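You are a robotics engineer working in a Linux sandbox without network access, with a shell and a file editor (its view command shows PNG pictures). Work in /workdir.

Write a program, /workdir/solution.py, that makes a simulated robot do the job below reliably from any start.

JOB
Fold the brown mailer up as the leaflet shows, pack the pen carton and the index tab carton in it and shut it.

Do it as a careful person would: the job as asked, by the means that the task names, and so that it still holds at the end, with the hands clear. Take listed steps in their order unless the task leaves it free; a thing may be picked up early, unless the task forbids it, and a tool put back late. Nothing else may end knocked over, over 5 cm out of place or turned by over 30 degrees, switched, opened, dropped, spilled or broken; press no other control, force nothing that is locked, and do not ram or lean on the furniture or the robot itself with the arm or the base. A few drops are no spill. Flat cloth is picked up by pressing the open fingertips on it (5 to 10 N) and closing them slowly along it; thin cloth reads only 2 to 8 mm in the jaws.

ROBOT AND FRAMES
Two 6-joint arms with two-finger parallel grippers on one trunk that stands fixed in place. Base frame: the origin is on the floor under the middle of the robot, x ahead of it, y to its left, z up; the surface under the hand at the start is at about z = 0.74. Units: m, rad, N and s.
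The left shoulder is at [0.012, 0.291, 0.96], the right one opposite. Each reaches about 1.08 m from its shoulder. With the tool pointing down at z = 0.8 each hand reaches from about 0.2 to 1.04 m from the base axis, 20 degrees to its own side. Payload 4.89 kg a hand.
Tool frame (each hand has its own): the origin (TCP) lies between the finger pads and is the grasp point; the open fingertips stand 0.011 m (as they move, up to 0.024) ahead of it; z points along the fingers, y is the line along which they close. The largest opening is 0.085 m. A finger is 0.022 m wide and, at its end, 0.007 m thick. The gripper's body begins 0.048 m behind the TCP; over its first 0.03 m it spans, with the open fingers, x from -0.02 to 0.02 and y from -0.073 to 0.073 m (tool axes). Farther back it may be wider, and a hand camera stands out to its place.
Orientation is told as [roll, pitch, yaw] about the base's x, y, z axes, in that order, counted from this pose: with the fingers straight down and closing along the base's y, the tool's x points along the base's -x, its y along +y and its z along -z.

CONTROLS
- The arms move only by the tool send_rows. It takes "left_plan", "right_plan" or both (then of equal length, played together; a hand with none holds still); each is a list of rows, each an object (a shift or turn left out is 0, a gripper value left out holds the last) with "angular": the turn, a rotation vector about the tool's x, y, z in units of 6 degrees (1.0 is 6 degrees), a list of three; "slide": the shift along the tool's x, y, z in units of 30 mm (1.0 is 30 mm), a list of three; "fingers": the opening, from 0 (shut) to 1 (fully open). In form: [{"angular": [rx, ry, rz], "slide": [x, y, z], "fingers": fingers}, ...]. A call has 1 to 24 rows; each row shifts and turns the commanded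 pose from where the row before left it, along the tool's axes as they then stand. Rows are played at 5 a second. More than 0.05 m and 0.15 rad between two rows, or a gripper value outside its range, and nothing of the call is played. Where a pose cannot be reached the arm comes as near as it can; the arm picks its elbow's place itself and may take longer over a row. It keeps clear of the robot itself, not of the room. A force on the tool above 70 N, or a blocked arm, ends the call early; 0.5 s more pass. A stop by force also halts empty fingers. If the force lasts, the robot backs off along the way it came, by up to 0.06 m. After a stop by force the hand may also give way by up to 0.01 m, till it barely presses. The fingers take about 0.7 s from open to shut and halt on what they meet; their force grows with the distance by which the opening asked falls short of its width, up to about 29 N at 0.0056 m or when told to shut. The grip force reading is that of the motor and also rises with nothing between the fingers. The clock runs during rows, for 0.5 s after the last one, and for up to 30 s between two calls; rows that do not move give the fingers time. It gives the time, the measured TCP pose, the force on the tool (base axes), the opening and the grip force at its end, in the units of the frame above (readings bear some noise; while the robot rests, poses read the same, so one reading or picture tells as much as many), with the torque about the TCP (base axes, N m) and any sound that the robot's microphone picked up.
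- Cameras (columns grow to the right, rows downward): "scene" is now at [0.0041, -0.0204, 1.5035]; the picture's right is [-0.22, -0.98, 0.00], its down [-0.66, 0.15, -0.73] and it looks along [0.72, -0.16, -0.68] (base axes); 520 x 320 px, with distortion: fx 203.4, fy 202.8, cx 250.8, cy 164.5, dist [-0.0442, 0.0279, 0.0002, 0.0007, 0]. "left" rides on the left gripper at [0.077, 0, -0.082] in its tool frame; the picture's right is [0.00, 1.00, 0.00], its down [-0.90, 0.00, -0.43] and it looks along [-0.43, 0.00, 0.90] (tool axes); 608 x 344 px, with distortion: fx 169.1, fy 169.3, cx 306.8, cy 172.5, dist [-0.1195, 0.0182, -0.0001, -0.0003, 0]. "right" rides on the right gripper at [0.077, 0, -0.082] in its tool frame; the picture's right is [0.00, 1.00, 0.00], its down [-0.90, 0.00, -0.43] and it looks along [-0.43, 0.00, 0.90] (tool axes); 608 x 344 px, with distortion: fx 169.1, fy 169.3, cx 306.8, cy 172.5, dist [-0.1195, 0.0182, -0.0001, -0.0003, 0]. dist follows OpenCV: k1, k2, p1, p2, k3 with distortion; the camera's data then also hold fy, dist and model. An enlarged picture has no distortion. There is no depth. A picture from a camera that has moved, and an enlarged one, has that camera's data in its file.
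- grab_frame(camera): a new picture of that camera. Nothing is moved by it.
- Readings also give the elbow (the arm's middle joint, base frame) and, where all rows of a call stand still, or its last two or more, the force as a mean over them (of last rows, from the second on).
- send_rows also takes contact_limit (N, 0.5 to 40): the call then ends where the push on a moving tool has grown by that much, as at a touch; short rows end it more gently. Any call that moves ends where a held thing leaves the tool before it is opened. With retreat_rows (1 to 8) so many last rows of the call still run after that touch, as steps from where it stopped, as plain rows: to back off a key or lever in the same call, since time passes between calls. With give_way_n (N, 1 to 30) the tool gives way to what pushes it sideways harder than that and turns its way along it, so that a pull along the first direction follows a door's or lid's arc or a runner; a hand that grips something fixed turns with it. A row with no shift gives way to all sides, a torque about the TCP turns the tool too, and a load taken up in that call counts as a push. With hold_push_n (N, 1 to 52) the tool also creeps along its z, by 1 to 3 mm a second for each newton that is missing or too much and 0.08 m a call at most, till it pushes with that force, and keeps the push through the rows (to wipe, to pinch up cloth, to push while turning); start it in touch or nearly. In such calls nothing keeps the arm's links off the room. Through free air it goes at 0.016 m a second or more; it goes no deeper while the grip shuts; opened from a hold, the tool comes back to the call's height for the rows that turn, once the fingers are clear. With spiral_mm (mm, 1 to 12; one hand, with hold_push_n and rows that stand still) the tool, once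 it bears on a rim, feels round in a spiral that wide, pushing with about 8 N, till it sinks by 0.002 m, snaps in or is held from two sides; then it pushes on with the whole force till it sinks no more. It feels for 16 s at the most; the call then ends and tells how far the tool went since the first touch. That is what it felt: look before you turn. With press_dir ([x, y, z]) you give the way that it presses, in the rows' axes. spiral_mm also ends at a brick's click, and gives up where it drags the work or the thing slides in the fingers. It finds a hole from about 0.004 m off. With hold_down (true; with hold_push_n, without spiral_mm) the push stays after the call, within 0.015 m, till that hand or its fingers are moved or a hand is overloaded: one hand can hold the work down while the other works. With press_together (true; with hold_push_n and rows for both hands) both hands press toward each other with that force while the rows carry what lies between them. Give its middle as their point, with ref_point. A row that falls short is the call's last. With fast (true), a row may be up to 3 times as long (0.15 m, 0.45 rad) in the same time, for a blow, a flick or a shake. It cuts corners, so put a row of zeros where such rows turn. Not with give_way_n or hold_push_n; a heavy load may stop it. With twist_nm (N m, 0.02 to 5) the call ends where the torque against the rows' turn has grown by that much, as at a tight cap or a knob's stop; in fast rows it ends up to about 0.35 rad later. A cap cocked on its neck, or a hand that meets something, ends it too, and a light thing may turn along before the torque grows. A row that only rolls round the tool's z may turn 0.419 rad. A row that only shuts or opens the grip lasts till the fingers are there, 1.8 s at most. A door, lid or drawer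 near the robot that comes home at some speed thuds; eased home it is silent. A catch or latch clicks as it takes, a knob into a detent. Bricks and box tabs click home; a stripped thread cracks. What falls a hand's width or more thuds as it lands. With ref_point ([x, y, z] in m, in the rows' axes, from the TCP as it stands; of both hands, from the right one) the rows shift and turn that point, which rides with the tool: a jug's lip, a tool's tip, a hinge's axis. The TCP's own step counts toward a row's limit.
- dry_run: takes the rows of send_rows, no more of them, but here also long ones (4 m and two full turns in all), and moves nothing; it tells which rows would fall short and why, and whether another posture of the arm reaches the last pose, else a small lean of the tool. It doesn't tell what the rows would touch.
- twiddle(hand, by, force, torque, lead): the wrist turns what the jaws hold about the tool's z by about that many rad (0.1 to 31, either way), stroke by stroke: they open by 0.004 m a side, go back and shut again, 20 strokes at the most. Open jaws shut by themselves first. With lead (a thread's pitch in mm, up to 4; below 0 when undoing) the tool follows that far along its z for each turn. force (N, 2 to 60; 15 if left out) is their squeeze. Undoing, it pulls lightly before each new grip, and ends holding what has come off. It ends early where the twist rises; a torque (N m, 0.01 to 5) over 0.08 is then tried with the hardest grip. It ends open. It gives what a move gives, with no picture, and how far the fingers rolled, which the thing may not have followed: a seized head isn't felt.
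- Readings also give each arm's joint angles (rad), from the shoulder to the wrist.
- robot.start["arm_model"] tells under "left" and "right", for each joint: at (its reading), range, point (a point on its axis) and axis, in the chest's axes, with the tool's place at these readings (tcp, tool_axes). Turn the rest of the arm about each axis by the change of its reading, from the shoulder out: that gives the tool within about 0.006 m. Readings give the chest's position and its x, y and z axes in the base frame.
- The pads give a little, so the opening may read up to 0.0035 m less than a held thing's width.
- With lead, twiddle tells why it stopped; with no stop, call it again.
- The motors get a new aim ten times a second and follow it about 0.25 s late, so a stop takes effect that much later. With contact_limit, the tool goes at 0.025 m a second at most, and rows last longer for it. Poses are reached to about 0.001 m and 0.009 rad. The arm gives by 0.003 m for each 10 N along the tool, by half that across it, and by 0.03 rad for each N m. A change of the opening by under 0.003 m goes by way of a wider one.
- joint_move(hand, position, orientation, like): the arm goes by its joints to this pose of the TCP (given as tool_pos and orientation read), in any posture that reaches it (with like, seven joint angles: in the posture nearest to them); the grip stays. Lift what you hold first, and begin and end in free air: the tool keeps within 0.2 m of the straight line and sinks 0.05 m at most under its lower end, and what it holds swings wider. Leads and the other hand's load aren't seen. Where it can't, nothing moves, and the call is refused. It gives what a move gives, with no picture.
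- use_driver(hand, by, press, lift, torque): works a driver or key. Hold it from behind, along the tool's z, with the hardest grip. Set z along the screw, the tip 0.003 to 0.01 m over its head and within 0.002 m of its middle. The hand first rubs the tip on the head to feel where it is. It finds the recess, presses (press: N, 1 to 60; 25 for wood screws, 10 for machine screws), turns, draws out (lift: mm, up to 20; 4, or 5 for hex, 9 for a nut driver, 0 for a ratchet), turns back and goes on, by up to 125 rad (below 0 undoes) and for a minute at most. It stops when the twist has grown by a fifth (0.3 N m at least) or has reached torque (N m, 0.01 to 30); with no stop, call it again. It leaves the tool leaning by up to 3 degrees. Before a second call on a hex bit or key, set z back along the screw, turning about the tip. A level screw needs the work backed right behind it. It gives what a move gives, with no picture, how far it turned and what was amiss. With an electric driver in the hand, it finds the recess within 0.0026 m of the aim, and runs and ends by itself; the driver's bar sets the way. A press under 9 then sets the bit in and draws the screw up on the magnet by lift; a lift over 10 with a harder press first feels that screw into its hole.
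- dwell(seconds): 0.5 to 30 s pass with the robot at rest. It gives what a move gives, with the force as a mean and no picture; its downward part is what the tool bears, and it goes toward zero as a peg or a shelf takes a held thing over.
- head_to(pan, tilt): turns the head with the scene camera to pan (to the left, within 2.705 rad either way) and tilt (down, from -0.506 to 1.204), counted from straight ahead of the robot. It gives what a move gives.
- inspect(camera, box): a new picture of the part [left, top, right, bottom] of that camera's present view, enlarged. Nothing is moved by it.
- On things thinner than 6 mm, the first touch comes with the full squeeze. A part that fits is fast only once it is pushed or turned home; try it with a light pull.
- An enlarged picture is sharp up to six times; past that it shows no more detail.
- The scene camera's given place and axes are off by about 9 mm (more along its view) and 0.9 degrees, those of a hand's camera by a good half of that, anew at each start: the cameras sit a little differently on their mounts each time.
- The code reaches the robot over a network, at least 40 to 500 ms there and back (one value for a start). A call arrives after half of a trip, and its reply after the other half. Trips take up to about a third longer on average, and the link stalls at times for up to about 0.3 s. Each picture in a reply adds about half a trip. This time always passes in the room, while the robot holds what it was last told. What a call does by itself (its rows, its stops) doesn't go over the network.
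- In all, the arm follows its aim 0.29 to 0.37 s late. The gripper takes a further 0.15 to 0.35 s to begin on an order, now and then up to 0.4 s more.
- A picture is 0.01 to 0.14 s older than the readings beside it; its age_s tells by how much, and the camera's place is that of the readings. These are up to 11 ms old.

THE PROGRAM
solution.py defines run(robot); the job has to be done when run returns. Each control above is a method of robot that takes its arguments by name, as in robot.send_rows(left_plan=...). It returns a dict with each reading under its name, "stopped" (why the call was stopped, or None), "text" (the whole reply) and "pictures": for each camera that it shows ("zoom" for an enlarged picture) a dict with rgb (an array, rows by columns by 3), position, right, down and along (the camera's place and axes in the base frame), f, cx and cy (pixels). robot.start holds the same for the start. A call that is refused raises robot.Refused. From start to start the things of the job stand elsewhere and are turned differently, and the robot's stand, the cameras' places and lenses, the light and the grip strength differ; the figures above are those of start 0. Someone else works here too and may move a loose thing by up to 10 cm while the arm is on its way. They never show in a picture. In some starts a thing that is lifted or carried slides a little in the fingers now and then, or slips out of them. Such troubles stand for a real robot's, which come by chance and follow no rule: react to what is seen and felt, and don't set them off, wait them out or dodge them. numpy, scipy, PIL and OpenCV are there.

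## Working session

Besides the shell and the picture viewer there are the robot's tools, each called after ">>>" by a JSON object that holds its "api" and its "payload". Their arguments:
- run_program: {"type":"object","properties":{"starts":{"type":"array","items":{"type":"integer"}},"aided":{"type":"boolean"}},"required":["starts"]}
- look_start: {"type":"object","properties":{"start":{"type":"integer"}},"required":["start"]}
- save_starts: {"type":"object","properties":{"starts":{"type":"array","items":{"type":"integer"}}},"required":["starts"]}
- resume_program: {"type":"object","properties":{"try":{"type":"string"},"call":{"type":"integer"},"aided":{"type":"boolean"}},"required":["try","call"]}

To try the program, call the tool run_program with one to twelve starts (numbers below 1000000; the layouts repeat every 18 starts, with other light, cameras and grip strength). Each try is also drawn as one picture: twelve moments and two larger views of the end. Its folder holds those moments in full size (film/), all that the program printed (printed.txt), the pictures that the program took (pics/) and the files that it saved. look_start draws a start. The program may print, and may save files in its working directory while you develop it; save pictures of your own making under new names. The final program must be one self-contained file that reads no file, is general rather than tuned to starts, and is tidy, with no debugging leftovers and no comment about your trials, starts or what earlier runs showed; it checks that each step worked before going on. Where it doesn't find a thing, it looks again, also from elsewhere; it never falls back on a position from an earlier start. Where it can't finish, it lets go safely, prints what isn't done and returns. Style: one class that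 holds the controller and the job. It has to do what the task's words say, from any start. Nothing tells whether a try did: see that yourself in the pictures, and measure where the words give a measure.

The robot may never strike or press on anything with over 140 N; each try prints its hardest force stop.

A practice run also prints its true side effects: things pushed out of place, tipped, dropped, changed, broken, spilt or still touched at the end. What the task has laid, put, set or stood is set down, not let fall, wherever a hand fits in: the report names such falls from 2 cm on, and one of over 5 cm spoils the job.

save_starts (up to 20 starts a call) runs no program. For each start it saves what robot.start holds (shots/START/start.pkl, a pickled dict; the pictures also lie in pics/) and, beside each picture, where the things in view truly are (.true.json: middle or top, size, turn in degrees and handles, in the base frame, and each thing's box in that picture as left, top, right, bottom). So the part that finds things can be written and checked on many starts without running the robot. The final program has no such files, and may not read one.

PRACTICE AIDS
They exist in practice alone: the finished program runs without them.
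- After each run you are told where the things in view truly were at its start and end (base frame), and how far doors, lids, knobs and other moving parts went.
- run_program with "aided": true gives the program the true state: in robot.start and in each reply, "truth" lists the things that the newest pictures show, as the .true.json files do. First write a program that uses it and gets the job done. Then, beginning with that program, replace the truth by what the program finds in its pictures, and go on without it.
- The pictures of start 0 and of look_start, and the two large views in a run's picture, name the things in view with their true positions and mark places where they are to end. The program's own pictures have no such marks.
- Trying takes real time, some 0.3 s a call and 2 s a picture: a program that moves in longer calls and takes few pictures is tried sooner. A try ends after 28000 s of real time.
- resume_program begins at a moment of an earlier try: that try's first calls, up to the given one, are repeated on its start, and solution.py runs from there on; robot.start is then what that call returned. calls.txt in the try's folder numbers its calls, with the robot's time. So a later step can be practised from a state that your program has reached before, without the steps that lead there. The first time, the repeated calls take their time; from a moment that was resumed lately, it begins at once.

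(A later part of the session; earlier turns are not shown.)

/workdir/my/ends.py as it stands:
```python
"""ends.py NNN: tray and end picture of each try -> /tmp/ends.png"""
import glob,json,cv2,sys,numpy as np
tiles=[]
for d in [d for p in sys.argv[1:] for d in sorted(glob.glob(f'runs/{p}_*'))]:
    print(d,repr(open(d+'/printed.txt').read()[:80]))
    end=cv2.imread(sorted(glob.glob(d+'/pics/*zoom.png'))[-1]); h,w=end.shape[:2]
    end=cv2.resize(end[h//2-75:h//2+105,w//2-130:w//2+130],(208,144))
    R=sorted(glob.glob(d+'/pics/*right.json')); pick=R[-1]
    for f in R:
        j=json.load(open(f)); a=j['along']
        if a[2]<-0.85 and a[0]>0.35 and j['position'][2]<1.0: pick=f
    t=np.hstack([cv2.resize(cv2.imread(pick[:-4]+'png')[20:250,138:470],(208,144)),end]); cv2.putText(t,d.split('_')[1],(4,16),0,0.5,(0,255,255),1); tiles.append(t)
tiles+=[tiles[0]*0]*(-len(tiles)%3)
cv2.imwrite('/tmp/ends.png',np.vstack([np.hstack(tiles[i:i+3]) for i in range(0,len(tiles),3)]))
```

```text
truly, parts that move: brown mailer left front ear turns from 90 (shut) to 0 (open) degrees: -0 at the start, -0 to 157.8 on the way, 89.4 at the end; brown mailer front wall turns from 90 (shut) to 0 (open) degrees: 0 at the start, -0.3 to 103.8 on the way, 83 at the end; brown mailer left outer wall turns from 90 (shut) to 0 (open) degrees: -0 at the start, -0.1 to 90.3 on the way, 89.6 at the end; brown mailer left wall top turns from 90 (shut) to 0 (open) degrees: 0 at the start, 0 to 91.4 on the way, 79.1 at the end; brown mailer left inner wall turns from 90 (shut) to 0 (open) degrees: 0 at the start, 0 to 110 on the way, 100.1 at the end; brown mailer left lid wing turns from 90 (shut) to 0 (open) degrees: 0 at the start, 0 to 172 on the way, 91 at the end; brown mailer right front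 ear turns from 90 (shut) to 0 (open) degrees: -0 at the start, -0 to 155.2 on the way, 89.5 at the end; brown mailer left back ear turns from 90 (shut) to 0 (open) degrees: 0 at the start, -24.2 to 166.7 on the way, 89.5 at the end

start 86: the program ran to its end; ended at 631 s after 369 calls; force stops 0; side effects: none; picture: runs/076_start86/film.png
truly, at the start (base frame, m): brown mailer middle [0.805, -0.462, 0.741], turned -63.0 degrees; pen carton middle [0.882, -0.02, 0.749], turned 100.0 degrees; brown mailer inside top [0.809, -0.46, 0.743], turned -63.0 degrees; index tab carton middle [0.963, -0.097, 0.749], turned -87.0 degrees; brown mailer left front ear middle [0.679, -0.399, 0.741], turned to -0.0 degrees (shut 90.0, open 0.0); brown mailer front wall middle [0.731, -0.5, 0.741], turned to 0.0 degrees (shut 90.0, open 0.0); figure eight block middle [0.765, 0.442, 0.765], turned -95.0 degrees; brown mailer left outer wall middle [0.748, -0.352, 0.741], turned to -0.0 degrees (shut 90.0, open 0.0); brown mailer left wall top middle [0.733, -0.321, 0.741], turned to 0.0 degrees (shut 90.0, open 0.0); brown mailer left inner wall middle [0.718, -0.292, 0.741], turned to 0.0 degrees (shut 90.0, open 0.0); word block middle [0.77, 0.332, 0.765], turned -92.0 degrees
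truly, at the end (base frame, m): brown mailer middle [0.747, -0.143, 0.741], turned -91.0 degrees; figure six block middle [0.78, 0.132, 0.765], turned -93.0 degrees; brown mailer left wall top middle [0.748, -0.053, 0.803], turned to 80.2 degrees (shut 90.0, open 0.0); brown mailer right wall top middle [0.746, -0.233, 0.803], turned to 81.7 degrees (shut 90.0, open 0.0); brown mailer left outer wall middle [0.749, -0.05, 0.772], turned to 89.6 degrees (shut 90.0, open 0.0); brown mailer right outer wall middle [0.745, -0.237, 0.772], turned to 89.5 degrees (shut 90.0, open 0.0); brown mailer left inner wall middle [0.748, -0.057, 0.774], turned to 99.0 degrees (shut 90.0, open 0.0); brown mailer right inner wall middle [0.746, -0.23, 0.774], turned to 97.6 degrees (shut 90.0, open 0.0); brown mailer left front ear middle [0.715, -0.052, 0.773], turned to 89.4 degrees (shut 90.0, open 0.0); brown mailer left lid wing middle [0.754, -0.061, 0.778], turned to 90.1 degrees (shut 90.0, open 0.0); brown mailer right front ear middle [0.712, -0.233, 0.773], turned to 89.4 degrees (shut 90.0, open 0.0); figure three block middle [0.89, 0.107, 0.765], turned -85.0 degrees; figure two block middle [0.77, 0.222, 0.765], turned -84.0 degrees; brown mailer lid middle [0.752, -0.143, 0.8], turned to 96.0 degrees (shut 90.0, open 0.0); brown mailer tuck flap middle [0.698, -0.142, 0.771], turned to 82.8 degrees (shut 90.0, open 0.0); brown mailer back wall middle [0.803, -0.144, 0.772], turned to 86.4 degrees (shut 90.0, open 0.0)
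truly, parts that move: brown mailer left front ear turns from 90 (shut) to 0 (open) degrees: -0 at the start, -0 to 149.2 on the way, 89.4 at the end; brown mailer front wall turns from 90 (shut) to 0 (open) degrees: 0 at the start, -1.1 to 103.7 on the way, 83.1 at the end; brown mailer left outer wall turns from 90 (shut) to 0 (open) degrees: -0 at the start, -0 to 90.5 on the way, 89.6 at the end; brown mailer left wall top turns from 90 (shut) to 0 (open) degrees: 0 at the start, 0 to 97.7 on the way, 80.2 at the end; brown mailer left inner wall turns from 90 (shut) to 0 (open) degrees: 0 at the start, 0 to 110 on the way, 99 at the end; brown mailer left back ear turns from 90 (shut) to 0 (open) degrees: 0 at the start, -42.1 to 163.5 on the way, 89.4 at the end; brown mailer left lid wing turns from 90 (shut) to 0 (open) degrees: 0 at the start, 0 to 172 on the way, 90.1 at the end; brown mailer back wall turns from 90 (shut) to 0 (open) degrees: -0 at the start, -0 to 150.3 on the way, 86.4 at the end

start 87: the program ran to its end; ended at 586 s after 363 calls; force stops 0; side effects: none; picture: runs/076_start87/film.png
truly, at the start (base frame, m): brown mailer middle [0.764, -0.293, 0.741], turned -108.0 degrees; pen carton middle [0.763, 0.042, 0.749], turned -60.0 degrees; brown mailer inside top [0.768, -0.294, 0.743], turned -108.0 degrees; index tab carton middle [0.953, -0.076, 0.749], turned 137.0 degrees; brown mailer right front ear middle [0.65, -0.376, 0.741], turned to -0.0 degrees (shut 90.0, open 0.0); figure six block middle [0.73, 0.182, 0.765], turned -93.0 degrees; brown mailer front wall middle [0.684, -0.267, 0.741], turned to 0.0 degrees (shut 90.0, open 0.0); figure two block middle [0.72, 0.272, 0.765], turned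 -84.0 degrees; brown mailer right outer wall middle [0.726, -0.411, 0.741], turned to -0.0 degrees (shut 90.0, open 0.0); brown mailer right wall top middle [0.716, -0.443, 0.741], turned to 0.0 degrees (shut 90.0, open 0.0); brown mailer right inner wall middle [0.705, -0.475, 0.741], turned to 0.0 degrees (shut 90.0, open 0.0); brown mailer left front ear middle [0.719, -0.159, 0.741], turned to -0.0 degrees (shut 90.0, open 0.0); figure three block middle [0.84, 0.157, 0.765], turned -85.0 degrees; word block middle [0.72, 0.382, 0.765], turned -92.0 degrees; brown mailer right back ear middle [0.808, -0.426, 0.741], turned to 0.0 degrees (shut 90.0, open 0.0); brown mailer left outer wall middle [0.802, -0.175, 0.741], turned to -0.0 degrees (shut 90.0, open 0.0)
truly, at the end (base frame, m): brown mailer right wall top middle [0.689, -0.282, 0.803], turned to 79.0 degrees (shut 90.0, open 0.0); brown mailer left wall top middle [0.697, -0.102, 0.803], turned to 79.4 degrees (shut 90.0, open 0.0); brown mailer right outer wall middle [0.689, -0.285, 0.772], turned to 89.6 degrees (shut 90.0, open 0.0); brown mailer left outer wall middle [0.698, -0.098, 0.772], turned to 89.6 degrees (shut 90.0, open 0.0); brown mailer right inner wall middle [0.69, -0.278, 0.774], turned to 100.2 degrees (shut 90.0, open 0.0); brown mailer left inner wall middle [0.697, -0.106, 0.774], turned to 99.9 degrees (shut 90.0, open 0.0); brown mailer left front ear middle [0.665, -0.1, 0.772], turned to 89.5 degrees (shut 90.0, open 0.0); brown mailer left lid wing middle [0.698, -0.11, 0.778], turned to 90.4 degrees (shut 90.0, open 0.0); figure six block middle [0.73, 0.182, 0.765], turned -93.0 degrees; figure three block middle [0.84, 0.157, 0.765], turned -85.0 degrees; brown mailer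 lid middle [0.694, -0.192, 0.8], turned to 91.2 degrees (shut 90.0, open 0.0); brown mailer back wall middle [0.747, -0.194, 0.772], turned to 91.2 degrees (shut 90.0, open 0.0); brown mailer tuck flap middle [0.642, -0.19, 0.771], turned to 88.2 degrees (shut 90.0, open 0.0); brown mailer front wall middle [0.637, -0.189, 0.772], turned to 85.8 degrees (shut 90.0, open 0.0); figure two block middle [0.72, 0.272, 0.765], turned -84.0 degrees; grooved post middle [0.95, 0.149, 0.798], turned -180.0 degrees
truly, parts that move: brown mailer right front ear turns from 90 (shut) to 0 (open) degrees: -0 at the start, -0 to 150.1 on the way, 89.5 at the end; brown mailer front wall turns from 90 (shut) to 0 (open) degrees: 0 at the start, -0.7 to 103.1 on the way, 85.8 at the end; brown mailer right outer wall turns from 90 (shut) to 0 (open) degrees: -0 at the start, -0.1 to 90.3 on the way, 89.6 at the end; brown mailer right wall top turns from 90 (shut) to 0 (open) degrees: 0 at the start, 0 to 81.4 on the way, 79 at the end; brown mailer right inner wall turns from 90 (shut) to 0 (open) degrees: 0 at the start, 0 to 110.4 on the way, 100.2 at the end; brown mailer left front ear turns from 90 (shut) to 0 (open) degrees: -0 at the start, -0 to 153.5 on the way, 89.5 at the end; brown mailer right back ear turns from 90 (shut) to 0 (open) degrees: 0 at the start, -28 to 162 on the way, 89.5 at the end; brown mailer left outer wall turns from 90 (shut) to 0 (open) degrees: -0 at the start, -0 to 90.4 on the way, 89.6 at the end

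start 88: the program ran to its end; ended at 589 s after 347 calls; force stops 0; side effects: none; picture: runs/076_start88/film.png
truly, at the start (base frame, m): brown mailer middle [0.784, -0.245, 0.741], turned -104.0 degrees; pen carton middle [0.759, 0.033, 0.749], turned -9.0 degrees; brown mailer inside top [0.788, -0.246, 0.743], turned -104.0 degrees; index tab carton middle [0.961, -0.063, 0.749], turned -114.0 degrees; figure six block middle [0.73, 0.182, 0.765], turned -93.0 degrees; figure two block middle [0.72, 0.272, 0.765], turned -84.0 degrees; brown mailer right front ear middle [0.676, -0.336, 0.741], turned to -0.0 degrees (shut 90.0, open 0.0); brown mailer right inner wall middle [0.738, -0.431, 0.741], turned to 0.0 degrees (shut 90.0, open 0.0); brown mailer right wall top middle [0.746, -0.399, 0.741], turned to 0.0 degrees (shut 90.0, open 0.0); brown mailer right outer wall middle [0.754, -0.366, 0.741], turned to -0.0 degrees (shut 90.0, open 0.0); brown mailer front wall middle [0.702, -0.225, 0.741], turned to 0.0 degrees (shut 90.0, open 0.0); word block middle [0.72, 0.382, 0.765], turned -92.0 degrees; figure three block middle [0.84, 0.157, 0.765], turned -85.0 degrees; brown mailer right back ear middle [0.837, -0.376, 0.741], turned to 0.0 degrees (shut 90.0, open 0.0); brown mailer left front ear middle [0.73, -0.115, 0.741], turned to -0.0 degrees (shut 90.0, open 0.0); figure eight block middle [0.715, 0.492, 0.765], turned -95.0 degrees
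truly, at the end (base frame, m): brown mailer middle [0.696, -0.195, 0.741], turned -91.0 degrees; brown mailer right wall top middle [0.695, -0.285, 0.803], turned to 80.4 degrees (shut 90.0, open 0.0); brown mailer left wall top middle [0.697, -0.105, 0.803], turned to 80.7 degrees (shut 90.0, open 0.0); brown mailer right outer wall middle [0.695, -0.289, 0.772], turned to 89.6 degrees (shut 90.0, open 0.0); brown mailer left outer wall middle [0.697, -0.102, 0.772], turned to 89.6 degrees (shut 90.0, open 0.0); brown mailer right inner wall middle [0.695, -0.282, 0.774], turned to 98.9 degrees (shut 90.0, open 0.0); brown mailer right front ear middle [0.662, -0.285, 0.773], turned to 89.4 degrees (shut 90.0, open 0.0); brown mailer left inner wall middle [0.697, -0.109, 0.774], turned to 98.5 degrees (shut 90.0, open 0.0); brown mailer left front ear middle [0.663, -0.105, 0.773], turned to 89.4 degrees (shut 90.0, open 0.0); brown mailer left lid wing middle [0.698, -0.113, 0.778], turned to 89.9 degrees (shut 90.0, open 0.0); figure six block middle [0.73, 0.182, 0.765], turned -93.0 degrees; figure three block middle [0.84, 0.157, 0.765], turned -85.0 degrees; brown mailer lid middle [0.696, -0.195, 0.8], turned to 91.2 degrees (shut 90.0, open 0.0); brown mailer back wall middle [0.75, -0.196, 0.772], turned to 91.3 degrees (shut 90.0, open 0.0); brown mailer tuck flap middle [0.645, -0.195, 0.771], turned to 88.2 degrees (shut 90.0, open 0.0); brown mailer front wall middle [0.639, -0.195, 0.772], turned to 83.2 degrees (shut 90.0, open 0.0)
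truly, parts that move: brown mailer right front ear turns from 90 (shut) to 0 (open) degrees: -0 at the start, -0 to 155.6 on the way, 89.4 at the end; brown mailer right inner wall turns from 90 (shut) to 0 (open) degrees: 0 at the start, 0 to 100.3 on the way, 98.9 at the end; brown mailer right wall top turns from 90 (shut) to 0 (open) degrees: 0 at the start, 0 to 92.6 on the way, 80.4 at the end; brown mailer right outer wall turns from 90 (shut) to 0 (open) degrees: -0 at the start, -0 to 90.1 on the way, 89.6 at the end; brown mailer front wall turns from 90 (shut) to 0 (open) degrees: 0 at the start, -0.3 to 103 on the way, 83.2 at the end; brown mailer right back ear turns from 90 (shut) to 0 (open) degrees: 0 at the start, -27.9 to 155.6 on the way, 89.5 at the end; brown mailer left front ear turns from 90 (shut) to 0 (open) degrees: -0 at the start, -0 to 151.7 on the way, 89.4 at the end; brown mailer back wall turns from 90 (shut) to 0 (open) degrees: -0 at the start, -0.3 to 146.7 on the way, 91.3 at the end

start 89: the program ran to its end; ended at 561 s after 351 calls; force stops 0; side effects: none; picture: runs/076_start89/film.png
truly, at the start (base frame, m): brown mailer middle [0.716, -0.26, 0.741], turned -92.0 degrees; pen carton middle [0.834, 0.023, 0.749], turned -108.0 degrees; brown mailer inside top [0.72, -0.26, 0.743], turned -92.0 degrees; index tab carton middle [0.974, 0.016, 0.749], turned -161.0 degrees; brown mailer right front ear middle [0.63, -0.371, 0.741], turned to -0.0 degrees (shut 90.0, open 0.0); brown mailer front wall middle [0.632, -0.257, 0.741], turned to -0.0 degrees (shut 90.0, open 0.0); brown mailer right outer wall middle [0.713, -0.384, 0.741], turned to -0.0 degrees (shut 90.0, open 0.0); brown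 mailer right wall top middle [0.712, -0.417, 0.741], turned to 0.0 degrees (shut 90.0, open 0.0); figure six block middle [0.73, 0.182, 0.765], turned -93.0 degrees; brown mailer right inner wall middle [0.711, -0.451, 0.741], turned to 0.0 degrees (shut 90.0, open 0.0); figure two block middle [0.72, 0.272, 0.765], turned -84.0 degrees; brown mailer right back ear middle [0.796, -0.376, 0.741], turned to 0.0 degrees (shut 90.0, open 0.0); brown mailer left front ear middle [0.636, -0.144, 0.741], turned to -0.0 degrees (shut 90.0, open 0.0); brown mailer back wall middle [0.801, -0.262, 0.741], turned to -0.0 degrees (shut 90.0, open 0.0); brown mailer left inner wall middle [0.721, -0.069, 0.741], turned to 0.0 degrees (shut 90.0, open 0.0); brown mailer left outer wall middle [0.719, -0.136, 0.741], turned to -0.0 degrees (shut 90.0, open 0.0)
truly, at the end (base frame, m): brown mailer middle [0.694, -0.196, 0.741], turned -90.0 degrees; brown mailer right wall top middle [0.694, -0.286, 0.803], turned to 79.4 degrees (shut 90.0, open 0.0); brown mailer left wall top middle [0.694, -0.106, 0.803], turned to 78.5 degrees (shut 90.0, open 0.0); brown mailer right outer wall middle [0.694, -0.29, 0.772], turned to 89.6 degrees (shut 90.0, open 0.0); brown mailer left outer wall middle [0.694, -0.103, 0.772], turned to 89.6 degrees (shut 90.0, open 0.0); brown mailer right inner wall middle [0.694, -0.283, 0.774], turned to 99.9 degrees (shut 90.0, open 0.0); brown mailer left inner wall middle [0.694, -0.11, 0.774], turned to 100.7 degrees (shut 90.0, open 0.0); brown mailer left front ear middle [0.66, -0.106, 0.773], turned to 89.4 degrees (shut 90.0, open 0.0); brown mailer right front ear middle [0.66, -0.286, 0.773], turned to 89.4 degrees (shut 90.0, open 0.0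); brown mailer left lid wing middle [0.695, -0.115, 0.778], turned to 91.9 degrees (shut 90.0, open 0.0); figure six block middle [0.73, 0.182, 0.765], turned -93.0 degrees; brown mailer lid middle [0.694, -0.196, 0.8], turned to 91.3 degrees (shut 90.0, open 0.0); figure three block middle [0.84, 0.157, 0.765], turned -85.0 degrees; brown mailer back wall middle [0.747, -0.196, 0.772], turned to 91.2 degrees (shut 90.0, open 0.0); brown mailer tuck flap middle [0.642, -0.196, 0.771], turned to 88.1 degrees (shut 90.0, open 0.0); brown mailer front wall middle [0.636, -0.196, 0.771], turned to 83.0 degrees (shut 90.0, open 0.0)
truly, parts that move: brown mailer right front ear turns from 90 (shut) to 0 (open) degrees: -0 at the start, -0 to 151.1 on the way, 89.4 at the end; brown mailer front wall turns from 90 (shut) to 0 (open) degrees: -0 at the start, -0.2 to 102.3 on the way, 83 at the end; brown mailer right outer wall turns from 90 (shut) to 0 (open) degrees: -0 at the start, -0 to 90.4 on the way, 89.6 at the end; brown mailer right wall top turns from 90 (shut) to 0 (open) degrees: 0 at the start, 0 to 91.1 on the way, 79.4 at the end; brown mailer right inner wall turns from 90 (shut) to 0 (open) degrees: 0 at the start, 0 to 110.6 on the way, 99.9 at the end; brown mailer right back ear turns from 90 (shut) to 0 (open) degrees: 0 at the start, -27.9 to 163.7 on the way, 89.5 at the end; brown mailer left front ear turns from 90 (shut) to 0 (open) degrees: -0 at the start, -0 to 151.9 on the way, 89.4 at the end; brown mailer back wall turns from 90 (shut) to 0 (open) degrees: -0 at the start, -0.3 to 146.7 on the way, 91.2 at the end

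start 90: the program ran to its end; ended at 704 s after 429 calls; force stops 0; side effects: none; picture: runs/076_start90/film.png
truly, at the start (base frame, m): brown mailer middle [0.826, -0.365, 0.741], turned 74.0 degrees; pen carton middle [0.766, 0.045, 0.749], turned -124.0 degrees; brown mailer inside top [0.823, -0.364, 0.743], turned 74.0 degrees; index tab carton middle [0.954, -0.038, 0.749], turned -12.0 degrees; brown mailer left lid wing middle [0.636, -0.418, 0.741], turned to 0.0 degrees (shut 90.0, open 0.0); brown mailer left back ear middle [0.715, -0.451, 0.741], turned to 0.0 degrees (shut 90.0, open 0.0); figure eight block middle [0.715, 0.492, 0.765], turned -95.0 degrees; brown mailer lid middle [0.666, -0.318, 0.741], turned to -0.0 degrees (shut 90.0, open 0.0); brown mailer tuck flap middle [0.59, -0.296, 0.741], turned to -0.0 degrees (shut 90.0, open 0.0); brown mailer back wall middle [0.745, -0.341, 0.741], turned to -0.0 degrees (shut 90.0, open 0.0); brown mailer left outer wall middle [0.791, -0.484, 0.741], turned to -0.0 degrees (shut 90.0, open 0.0); brown mailer left wall top middle [0.782, -0.517, 0.741], turned to 0.0 degrees (shut 90.0, open 0.0); brown mailer left inner wall middle [0.772, -0.549, 0.741], turned to 0.0 degrees (shut 90.0, open 0.0); word block middle [0.72, 0.382, 0.765], turned -92.0 degrees; brown mailer right lid wing middle [0.695, -0.218, 0.741], turned to 0.0 degrees (shut 90.0, open 0.0); brown mailer left front ear middle [0.874, -0.498, 0.741], turned to -0.0 degrees (shut 90.0, open 0.0)
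truly, at the end (base frame, m): brown mailer right wall top middle [0.694, -0.287, 0.803], turned to 84.4 degrees (shut 90.0, open 0.0); brown mailer left wall top middle [0.698, -0.107, 0.803], turned to 80.7 degrees (shut 90.0, open 0.0); brown mailer right outer wall middle [0.694, -0.291, 0.772], turned to 89.6 degrees (shut 90.0, open 0.0); brown mailer left outer wall middle [0.698, -0.104, 0.772], turned to 89.6 degrees (shut 90.0, open 0.0); brown mailer right inner wall middle [0.694, -0.284, 0.773], turned to 94.9 degrees (shut 90.0, open 0.0); brown mailer left inner wall middle [0.698, -0.111, 0.774], turned to 98.6 degrees (shut 90.0, open 0.0); brown mailer left front ear middle [0.665, -0.107, 0.772], turned to 89.5 degrees (shut 90.0, open 0.0); brown mailer left lid wing middle [0.698, -0.116, 0.778], turned to 91.7 degrees (shut 90.0, open 0.0); figure six block middle [0.73, 0.182, 0.765], turned -93.0 degrees; brown mailer lid middle [0.696, -0.197, 0.8], turned to 91.2 degrees (shut 90.0, open 0.0); figure three block middle [0.84, 0.157, 0.765], turned -85.0 degrees; brown mailer back wall middle [0.749, -0.198, 0.772], turned to 91.2 degrees (shut 90.0, open 0.0); brown mailer tuck flap middle [0.645, -0.196, 0.771], turned to 88.3 degrees (shut 90.0, open 0.0); brown mailer front wall middle [0.64, -0.196, 0.772], turned to 86.0 degrees (shut 90.0, open 0.0); figure two block middle [0.72, 0.272, 0.765], turned -84.0 degrees; grooved post middle [0.95, 0.149, 0.798], turned -180.0 degrees
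truly, parts that move: brown mailer left lid wing turns from 90 (shut) to 0 (open) degrees: 0 at the start, 0 to 172 on the way, 91.7 at the end; brown mailer left back ear turns from 90 (shut) to 0 (open) degrees: 0 at the start, -27.9 to 162.1 on the way, 89.5 at the end; brown mailer lid turns from 90 (shut) to 0 (open) degrees: -0 at the start, -1.1 to 91.3 on the way, 91.2 at the end; brown mailer tuck flap turns from 90 (shut) to 0 (open) degrees: -0 at the start, -0 to 115.1 on the way, 88.3 at the end; brown mailer back wall turns from 90 (shut) to 0 (open) degrees: -0 at the start, -0.4 to 147 on the way, 91.2 at the end; brown mailer left outer wall turns from 90 (shut) to 0 (open) degrees: -0 at the start, -0.1 to 90.4 on the way, 89.6 at the end; brown mailer left wall top turns from 90 (shut) to 0 (open) degrees: 0 at the start, -0.1 to 97.7 on the way, 80.7 at the end; brown mailer left inner wall turns from 90 (shut) to 0 (open) degrees: 0 at the start, 0 to 109.8 on the way, 98.6 at the end

start 91: the program ran to its end; ended at 602 s after 384 calls; force stops 0; side effects: none; picture: runs/076_start91/film.png
truly, at the start (base frame, m): brown mailer middle [0.798, -0.484, 0.741], turned -21.0 degrees; pen carton middle [0.942, -0.133, 0.749], turned -63.0 degrees; brown mailer inside top [0.799, -0.48, 0.743], turned -21.0 degrees; index tab carton middle [0.656, -0.248, 0.749], turned 139.0 degrees; figure six block middle [0.68, 0.082, 0.765], turned -93.0 degrees; figure two block middle [0.67, 0.172, 0.765], turned -84.0 degrees; figure three block middle [0.79, 0.057, 0.765], turned -85.0 degrees; brown mailer left inner wall middle [0.62, -0.415, 0.741], turned to 0.0 degrees (shut 90.0, open 0.0); brown mailer left wall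 top middle [0.651, -0.427, 0.741], turned to 0.0 degrees (shut 90.0, open 0.0); brown mailer left front ear middle [0.662, -0.52, 0.741], turned to -0.0 degrees (shut 90.0, open 0.0); brown mailer left outer wall middle [0.683, -0.439, 0.741], turned to -0.0 degrees (shut 90.0, open 0.0); grooved post middle [0.9, 0.049, 0.798], turned -180.0 degrees; word block middle [0.67, 0.282, 0.765], turned -92.0 degrees; grooved post middle [0.9, 0.101, 0.798], turned -180.0 degrees; brown mailer left back ear middle [0.722, -0.365, 0.741], turned to 0.0 degrees (shut 90.0, open 0.0); post holder middle [0.9, 0.075, 0.755], turned -90.0 degrees
truly, at the end (base frame, m): brown mailer middle [0.647, -0.241, 0.741], turned -92.0 degrees; brown mailer right wall top middle [0.644, -0.331, 0.803], turned to 81.4 degrees (shut 90.0, open 0.0); brown mailer left wall top middle [0.651, -0.151, 0.803], turned to 80.8 degrees (shut 90.0, open 0.0); figure six block middle [0.68, 0.082, 0.765], turned -93.0 degrees; brown mailer left outer wall middle [0.651, -0.148, 0.772], turned to 89.6 degrees (shut 90.0, open 0.0); brown mailer right outer wall middle [0.643, -0.334, 0.772], turned to 89.6 degrees (shut 90.0, open 0.0); brown mailer left inner wall middle [0.651, -0.155, 0.774], turned to 98.4 degrees (shut 90.0, open 0.0); brown mailer right inner wall middle [0.644, -0.327, 0.774], turned to 97.9 degrees (shut 90.0, open 0.0); brown mailer left front ear middle [0.617, -0.15, 0.773], turned to 89.4 degrees (shut 90.0, open 0.0); brown mailer left lid wing middle [0.651, -0.159, 0.778], turned to 90.5 degrees (shut 90.0, open 0.0); brown mailer right front ear middle [0.61, -0.33, 0.773], turned to 89.4 degrees (shut 90.0, open 0.0); figure three block middle [0.79, 0.057,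 0.765], turned -85.0 degrees; figure two block middle [0.67, 0.172, 0.765], turned -84.0 degrees; brown mailer lid middle [0.647, -0.241, 0.8], turned to 91.3 degrees (shut 90.0, open 0.0); brown mailer back wall middle [0.7, -0.243, 0.772], turned to 91.2 degrees (shut 90.0, open 0.0); brown mailer tuck flap middle [0.596, -0.239, 0.771], turned to 88.1 degrees (shut 90.0, open 0.0)
truly, parts that move: brown mailer left inner wall turns from 90 (shut) to 0 (open) degrees: 0 at the start, 0 to 106.9 on the way, 98.4 at the end; brown mailer left wall top turns from 90 (shut) to 0 (open) degrees: 0 at the start, 0 to 97.7 on the way, 80.8 at the end; brown mailer left front ear turns from 90 (shut) to 0 (open) degrees: -0 at the start, -0 to 153.9 on the way, 89.4 at the end; brown mailer left outer wall turns from 90 (shut) to 0 (open) degrees: -0 at the start, -0 to 90.4 on the way, 89.6 at the end; brown mailer left back ear turns from 90 (shut) to 0 (open) degrees: 0 at the start, -40.4 to 162.4 on the way, 89.8 at the end; brown mailer lid turns from 90 (shut) to 0 (open) degrees: -0 at the start, -2.1 to 91.3 on the way, 91.3 at the end; brown mailer back wall turns from 90 (shut) to 0 (open) degrees: -0 at the start, -0.3 to 149.9 on the way, 91.2 at the end; brown mailer left lid wing turns from 90 (shut) to 0 (open) degrees: 0 at the start, -0.2 to 172 on the way, 90.5 at the end

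start 92: the program ran to its end; ended at 601 s after 377 calls; force stops 0; side effects: none; picture: runs/076_start92/film.png
truly, at the start (base frame, m): brown mailer middle [0.828, -0.207, 0.741], turned 178.0 degrees; pen carton middle [0.671, 0.025, 0.749], turned 74.0 degrees; brown mailer inside top [0.828, -0.211, 0.743], turned 178.0 degrees; index tab carton middle [0.845, 0.051, 0.749], turned -134.0 degrees; brown mailer right back ear middle [0.712, -0.287, 0.741], turned to 0.0 degrees (shut 90.0, open 0.0); brown mailer right inner wall middle [0.637, -0.202, 0.741], turned to 0.0 degrees (shut 90.0, open 0.0); brown mailer right lid wing middle [0.719, -0.372, 0.741], turned to 0.0 degrees (shut 90.0, open 0.0); brown mailer right wall top middle [0.67, -0.203, 0.741], turned to 0.0 degrees (shut 90.0, open 0.0); brown mailer right outer wall middle [0.704, -0.204, 0.741], turned to -0.0 degrees (shut 90.0, open 0.0); figure six block middle [0.68, 0.182, 0.765], turned -93.0 degrees; figure two block middle [0.67, 0.272, 0.765], turned -84.0 degrees; brown mailer back wall middle [0.826, -0.292, 0.741], turned to -0.0 degrees (shut 90.0, open 0.0); brown mailer lid middle [0.823, -0.375, 0.741], turned to -0.0 degrees (shut 90.0, open 0.0); brown mailer right front ear middle [0.716, -0.121, 0.741], turned to -0.0 degrees (shut 90.0, open 0.0); figure three block middle [0.79, 0.157, 0.765], turned -85.0 degrees; brown mailer tuck flap middle [0.821, -0.454, 0.741], turned to -0.0 degrees (shut 90.0, open 0.0)
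truly, at the end (base frame, m): brown mailer middle [0.645, -0.241, 0.741], turned -91.0 degrees; brown mailer right wall top middle [0.643, -0.332, 0.803], turned to 79.4 degrees (shut 90.0, open 0.0); brown mailer left wall top middle [0.647, -0.151, 0.803], turned to 79.8 degrees (shut 90.0, open 0.0); brown mailer right outer wall middle [0.643, -0.335, 0.772], turned to 89.6 degrees (shut 90.0, open 0.0); brown mailer left outer wall middle [0.647, -0.148, 0.772], turned to 89.6 degrees (shut 90.0, open 0.0); brown mailer right inner wall middle [0.643, -0.328, 0.774], turned to 99.8 degrees (shut 90.0, open 0.0); brown mailer right front ear middle [0.609, -0.331, 0.773], turned to 89.4 degrees (shut 90.0, open 0.0); brown mailer left inner wall middle [0.647, -0.155, 0.774], turned to 99.4 degrees (shut 90.0, open 0.0); brown mailer left lid wing middle [0.65, -0.16, 0.778], turned to 90.4 degrees (shut 90.0, open 0.0); brown mailer left front ear middle [0.614, -0.151, 0.773], turned to 89.4 degrees (shut 90.0, open 0.0); brown mailer lid middle [0.648, -0.241, 0.8], turned to 93.6 degrees (shut 90.0, open 0.0); figure six block middle [0.68, 0.182, 0.765], turned -93.0 degrees; brown mailer back wall middle [0.699, -0.243, 0.772], turned to 88.9 degrees (shut 90.0, open 0.0); brown mailer tuck flap middle [0.595, -0.24, 0.771], turned to 85.5 degrees (shut 90.0, open 0.0); brown mailer front wall middle [0.588, -0.24, 0.772], turned to 84.0 degrees (shut 90.0, open 0.0); figure three block middle [0.79, 0.157, 0.765], turned -85.0 degrees
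truly, parts that move: brown mailer right back ear turns from 90 (shut) to 0 (open) degrees: 0 at the start, -27.9 to 159.3 on the way, 89.5 at the end; brown mailer right inner wall turns from 90 (shut) to 0 (open) degrees: 0 at the start, 0 to 110.1 on the way, 99.8 at the end; brown mailer right lid wing turns from 90 (shut) to 0 (open) degrees: 0 at the start, -0.1 to 172 on the way, 89 at the end; brown mailer right wall top turns from 90 (shut) to 0 (open) degrees: 0 at the start, 0 to 91.1 on the way, 79.4 at the end; brown mailer right outer wall turns from 90 (shut) to 0 (open) degrees: -0 at the start, -0 to 90.3 on the way, 89.6 at the end; brown mailer back wall turns from 90 (shut) to 0 (open) degrees: -0 at the start, -0.5 to 146.8 on the way, 88.9 at the end; brown mailer lid turns from 90 (shut) to 0 (open) degrees: -0 at the start, -1.2 to 93.7 on the way, 93.6 at the end; brown mailer right front ear turns from 90 (shut) to 0 (open) degrees: -0 at the start, -0 to 156 on the way, 89.4 at the end

start 93: the program ran to its end; ended at 780 s after 370 calls; force stops 0; side effects: none; picture: runs/076_start93/film.png
truly, at the start (base frame, m): brown mailer middle [0.783, -0.368, 0.741], turned -124.0 degrees; pen carton middle [0.744, -0.121, 0.749], turned 89.0 degrees; brown mailer inside top [0.786, -0.37, 0.743], turned -124.0 degrees; index tab carton middle [0.963, -0.04, 0.749], turned 151.0 degrees; brown mailer right front ear middle [0.65, -0.416, 0.741], turned to -0.0 degrees (shut 90.0, open 0.0); figure six block middle [0.73, 0.182, 0.765], turned -93.0 degrees; brown mailer right inner wall middle [0.676, -0.526, 0.741], turned to 0.0 degrees (shut 90.0, open 0.0); brown mailer right wall top middle [0.694, -0.499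, 0.741], turned to 0.0 degrees (shut 90.0, open 0.0); brown mailer right outer wall middle [0.713, -0.471, 0.741], turned to -0.0 degrees (shut 90.0, open 0.0); figure three block middle [0.84, 0.157, 0.765], turned -85.0 degrees; figure two block middle [0.72, 0.272, 0.765], turned -84.0 degrees; brown mailer front wall middle [0.713, -0.321, 0.741], turned to 0.0 degrees (shut 90.0, open 0.0); brown mailer right back ear middle [0.788, -0.509, 0.741], turned to 0.0 degrees (shut 90.0, open 0.0); grooved post middle [0.95, 0.149, 0.798], turned -180.0 degrees; grooved post middle [0.95, 0.201, 0.798], turned -180.0 degrees; brown mailer back wall middle [0.853, -0.415, 0.741], turned to -0.0 degrees (shut 90.0, open 0.0)
truly, at the end (base frame, m): brown mailer middle [0.695, -0.194, 0.741], turned -92.0 degrees; brown mailer right wall top middle [0.692, -0.284, 0.803], turned to 81.0 degrees (shut 90.0, open 0.0); brown mailer left wall top middle [0.698, -0.104, 0.803], turned to 80.4 degrees (shut 90.0, open 0.0); brown mailer right outer wall middle [0.692, -0.287, 0.772], turned to 89.6 degrees (shut 90.0, open 0.0); brown mailer left outer wall middle [0.698, -0.1, 0.772], turned to 89.6 degrees (shut 90.0, open 0.0); brown mailer right inner wall middle [0.692, -0.28, 0.774], turned to 98.3 degrees (shut 90.0, open 0.0); brown mailer left inner wall middle [0.697, -0.108, 0.774], turned to 98.9 degrees (shut 90.0, open 0.0); brown mailer left lid wing middle [0.698, -0.112, 0.778], turned to 89.1 degrees (shut 90.0, open 0.0); brown mailer left front ear middle [0.664, -0.103, 0.773], turned to 89.5 degrees (shut 90.0, open 0.0); brown mailer right front ear middle [0.658, -0.283, 0.773], turned to 89.7 degrees (shut 90.0, open 0.0); figure six block middle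 [0.73, 0.182, 0.765], turned -93.0 degrees; figure three block middle [0.84, 0.157, 0.765], turned -85.0 degrees; brown mailer lid middle [0.695, -0.194, 0.8], turned to 91.2 degrees (shut 90.0, open 0.0); brown mailer back wall middle [0.748, -0.196, 0.772], turned to 91.2 degrees (shut 90.0, open 0.0); brown mailer tuck flap middle [0.643, -0.192, 0.771], turned to 88.2 degrees (shut 90.0, open 0.0); brown mailer front wall middle [0.637, -0.192, 0.771], turned to 82.9 degrees (shut 90.0, open 0.0)
truly, parts that move: brown mailer right front ear turns from 90 (shut) to 0 (open) degrees: -0 at the start, -0 to 157.1 on the way, 89.7 at the end; brown mailer right inner wall turns from 90 (shut) to 0 (open) degrees: 0 at the start, 0 to 110 on the way, 98.3 at the end; brown mailer right wall top turns from 90 (shut) to 0 (open) degrees: 0 at the start, 0 to 98.1 on the way, 81 at the end; brown mailer right outer wall turns from 90 (shut) to 0 (open) degrees: -0 at the start, -0 to 90.1 on the way, 89.6 at the end; brown mailer front wall turns from 90 (shut) to 0 (open) degrees: 0 at the start, -0.4 to 103.4 on the way, 82.9 at the end; brown mailer right back ear turns from 90 (shut) to 0 (open) degrees: 0 at the start, -28 to 158.7 on the way, 89.5 at the end; brown mailer back wall turns from 90 (shut) to 0 (open) degrees: -0 at the start, -0 to 147.1 on the way, 91.2 at the end; brown mailer left outer wall turns from 90 (shut) to 0 (open) degrees: -0 at the start, -0 to 90.2 on the way, 89.6 at the end

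start 94: the program ran to its end; ended at 684 s after 379 calls; force stops 0; side effects: none; picture: runs/076_start94/film.png
truly, at the start (base frame, m): brown mailer middle [0.796, -0.406, 0.741], turned -74.0 degrees; pen carton middle [0.823, -0.06, 0.749], turned -136.0 degrees; brown mailer inside top [0.8, -0.405, 0.743], turned -74.0 degrees; index tab carton middle [0.941, -0.034, 0.749], turned -101.0 degrees; brown mailer front wall middle [0.715, -0.429, 0.741], turned to -0.0 degrees (shut 90.0, open 0.0); brown mailer right front ear middle [0.748, -0.538, 0.741], turned to -0.0 degrees (shut 90.0, open 0.0); brown mailer left front ear middle [0.685, -0.319, 0.741], turned to -0.0 degrees (shut 90.0, open 0.0); brown mailer right outer wall middle [0.83, -0.525, 0.741], turned to -0.0 degrees (shut 90.0, open 0.0); brown mailer left outer wall middle [0.763, -0.286, 0.741], turned to -0.0 degrees (shut 90.0, open 0.0); brown mailer right wall top middle [0.84, -0.557, 0.741], turned to 0.0 degrees (shut 90.0, open 0.0); brown mailer left wall top middle [0.753, -0.254, 0.741], turned to 0.0 degrees (shut 90.0, open 0.0); brown mailer right inner wall middle [0.849, -0.589, 0.741], turned to 0.0 degrees (shut 90.0, open 0.0); brown mailer back wall middle [0.878, -0.382, 0.741], turned to -0.0 degrees (shut 90.0, open 0.0); brown mailer left inner wall middle [0.744, -0.222, 0.741], turned to 0.0 degrees (shut 90.0, open 0.0); brown mailer right back ear middle [0.907, -0.492, 0.741], turned to 0.0 degrees (shut 90.0, open 0.0); brown mailer left back ear middle [0.845, -0.274, 0.741], turned to 0.0 degrees (shut 90.0, open 0.0)
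truly, at the end (base frame, m): brown mailer middle [0.743, -0.137, 0.741], turned -93.0 degrees; figure six block middle [0.78, 0.082, 0.765], turned -93.0 degrees; brown mailer right wall top middle [0.739, -0.227, 0.803], turned to 76.5 degrees (shut 90.0, open 0.0); brown mailer left wall top middle [0.747, -0.046, 0.803], turned to 78.8 degrees (shut 90.0, open 0.0); figure two block middle [0.77, 0.172, 0.765], turned -84.0 degrees; brown mailer right outer wall middle [0.739, -0.23, 0.772], turned to 89.7 degrees (shut 90.0, open 0.0); brown mailer left outer wall middle [0.748, -0.043, 0.772], turned to 89.6 degrees (shut 90.0, open 0.0); brown mailer right inner wall middle [0.739, -0.223, 0.774], turned to 102.6 degrees (shut 90.0, open 0.0); brown mailer left inner wall middle [0.747, -0.05, 0.774], turned to 100.4 degrees (shut 90.0, open 0.0); brown mailer left front ear middle [0.713, -0.045, 0.773], turned to 89.5 degrees (shut 90.0, open 0.0); brown mailer right front ear middle [0.705, -0.225, 0.773], turned to 89.5 degrees (shut 90.0, open 0.0); figure three block middle [0.89, 0.057, 0.765], turned -85.0 degrees; brown mailer lid middle [0.744, -0.137, 0.8], turned to 91.2 degrees (shut 90.0, open 0.0); word block middle [0.77, 0.282, 0.765], turned -92.0 degrees; brown mailer back wall middle [0.797, -0.139, 0.772], turned to 91.3 degrees (shut 90.0, open 0.0); brown mailer tuck flap middle [0.692, -0.134, 0.771], turned to 88.2 degrees (shut 90.0, open 0.0)
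truly, parts that move: brown mailer front wall turns from 90 (shut) to 0 (open) degrees: -0 at the start, -0.4 to 103.8 on the way, 82.8 at the end; brown mailer right front ear turns from 90 (shut) to 0 (open) degrees: -0 at the start, -0 to 153.2 on the way, 89.5 at the end; brown mailer left front ear turns from 90 (shut) to 0 (open) degrees: -0 at the start, -0 to 154.2 on the way, 89.5 at the end; brown mailer right outer wall turns from 90 (shut) to 0 (open) degrees: -0 at the start, -0 to 90.1 on the way, 89.7 at the end; brown mailer left outer wall turns from 90 (shut) to 0 (open) degrees: -0 at the start, -0.1 to 90.3 on the way, 89.6 at the end; brown mailer right wall top turns from 90 (shut) to 0 (open) degrees: 0 at the start, -0.1 to 80.1 on the way, 76.5 at the end; brown mailer left wall top turns from 90 (shut) to 0 (open) degrees: 0 at the start, -1.4 to 87.4 on the way, 78.8 at the end; brown mailer right inner wall turns from 90 (shut) to 0 (open) degrees: 0 at the start, 0 to 110.5 on the way, 102.6 at the end
```

```bash
cd /workdir; wc -c runs/076_*/printed.txt; python my/ends.py 070; cp /tmp/ends.png /tmp/ends70.png; python my/ends.py 076; cmp solution.py solution_076.py && cmp solution.py runs/076_start94/solution.py && echo same; grep -n -i "truth\|open(\|pickle\|DEV\b\|print(" solution.py
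```

```text
0 runs/076_start83/printed.txt
0 runs/076_start84/printed.txt
0 runs/076_start85/printed.txt
0 runs/076_start86/printed.txt
0 runs/076_start87/printed.txt
0 runs/076_start88/printed.txt
0 runs/076_start89/printed.txt
0 runs/076_start90/printed.txt
0 runs/076_start91/printed.txt
0 runs/076_start92/printed.txt
0 runs/076_start93/printed.txt
0 runs/076_start94/printed.txt
0 total
runs/070_start71 ''
runs/070_start72 ''
runs/070_start73 "Stopped: the pen carton can't be picked up. Not done: packing the cartons, foldi"
runs/070_start74 "Stopped: the right arm doesn't reach. Not done: packing the cartons, folding the"
runs/070_start75 ''
runs/070_start76 ''
runs/070_start77 ''
runs/070_start78 ''
runs/070_start79 ''
runs/070_start80 ''
runs/070_start81 ''
runs/070_start82 ''
runs/076_start83 ''
runs/076_start84 ''
runs/076_start85 ''
runs/076_start86 ''
runs/076_start87 ''
runs/076_start88 ''
runs/076_start89 ''
runs/076_start90 ''
runs/076_start91 ''
runs/076_start92 ''
runs/076_start93 ''
runs/076_start94 ''
same
482:def footprint(thing, state, margin=0):
694:        covered = np.any([footprint(*item, 25) for item in self.state.items()], axis=0)
779:        taken = [footprint(thing, self.state[thing]) for thing in things]
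831:        swept = distances_to(np.any([footprint(MAILER, state) for state in way], axis=0)) < 12
833:            if np.any(swept & footprint(carton, self.state[carton])):
839:        taken = taken | footprint(other, self.state[other], 12) | (MAP_X < self.edge + 15)[:, None]
1546:            print(f"Stopped: {trouble}. Not done: {', '.join(name for name, _ in steps)}.")
```

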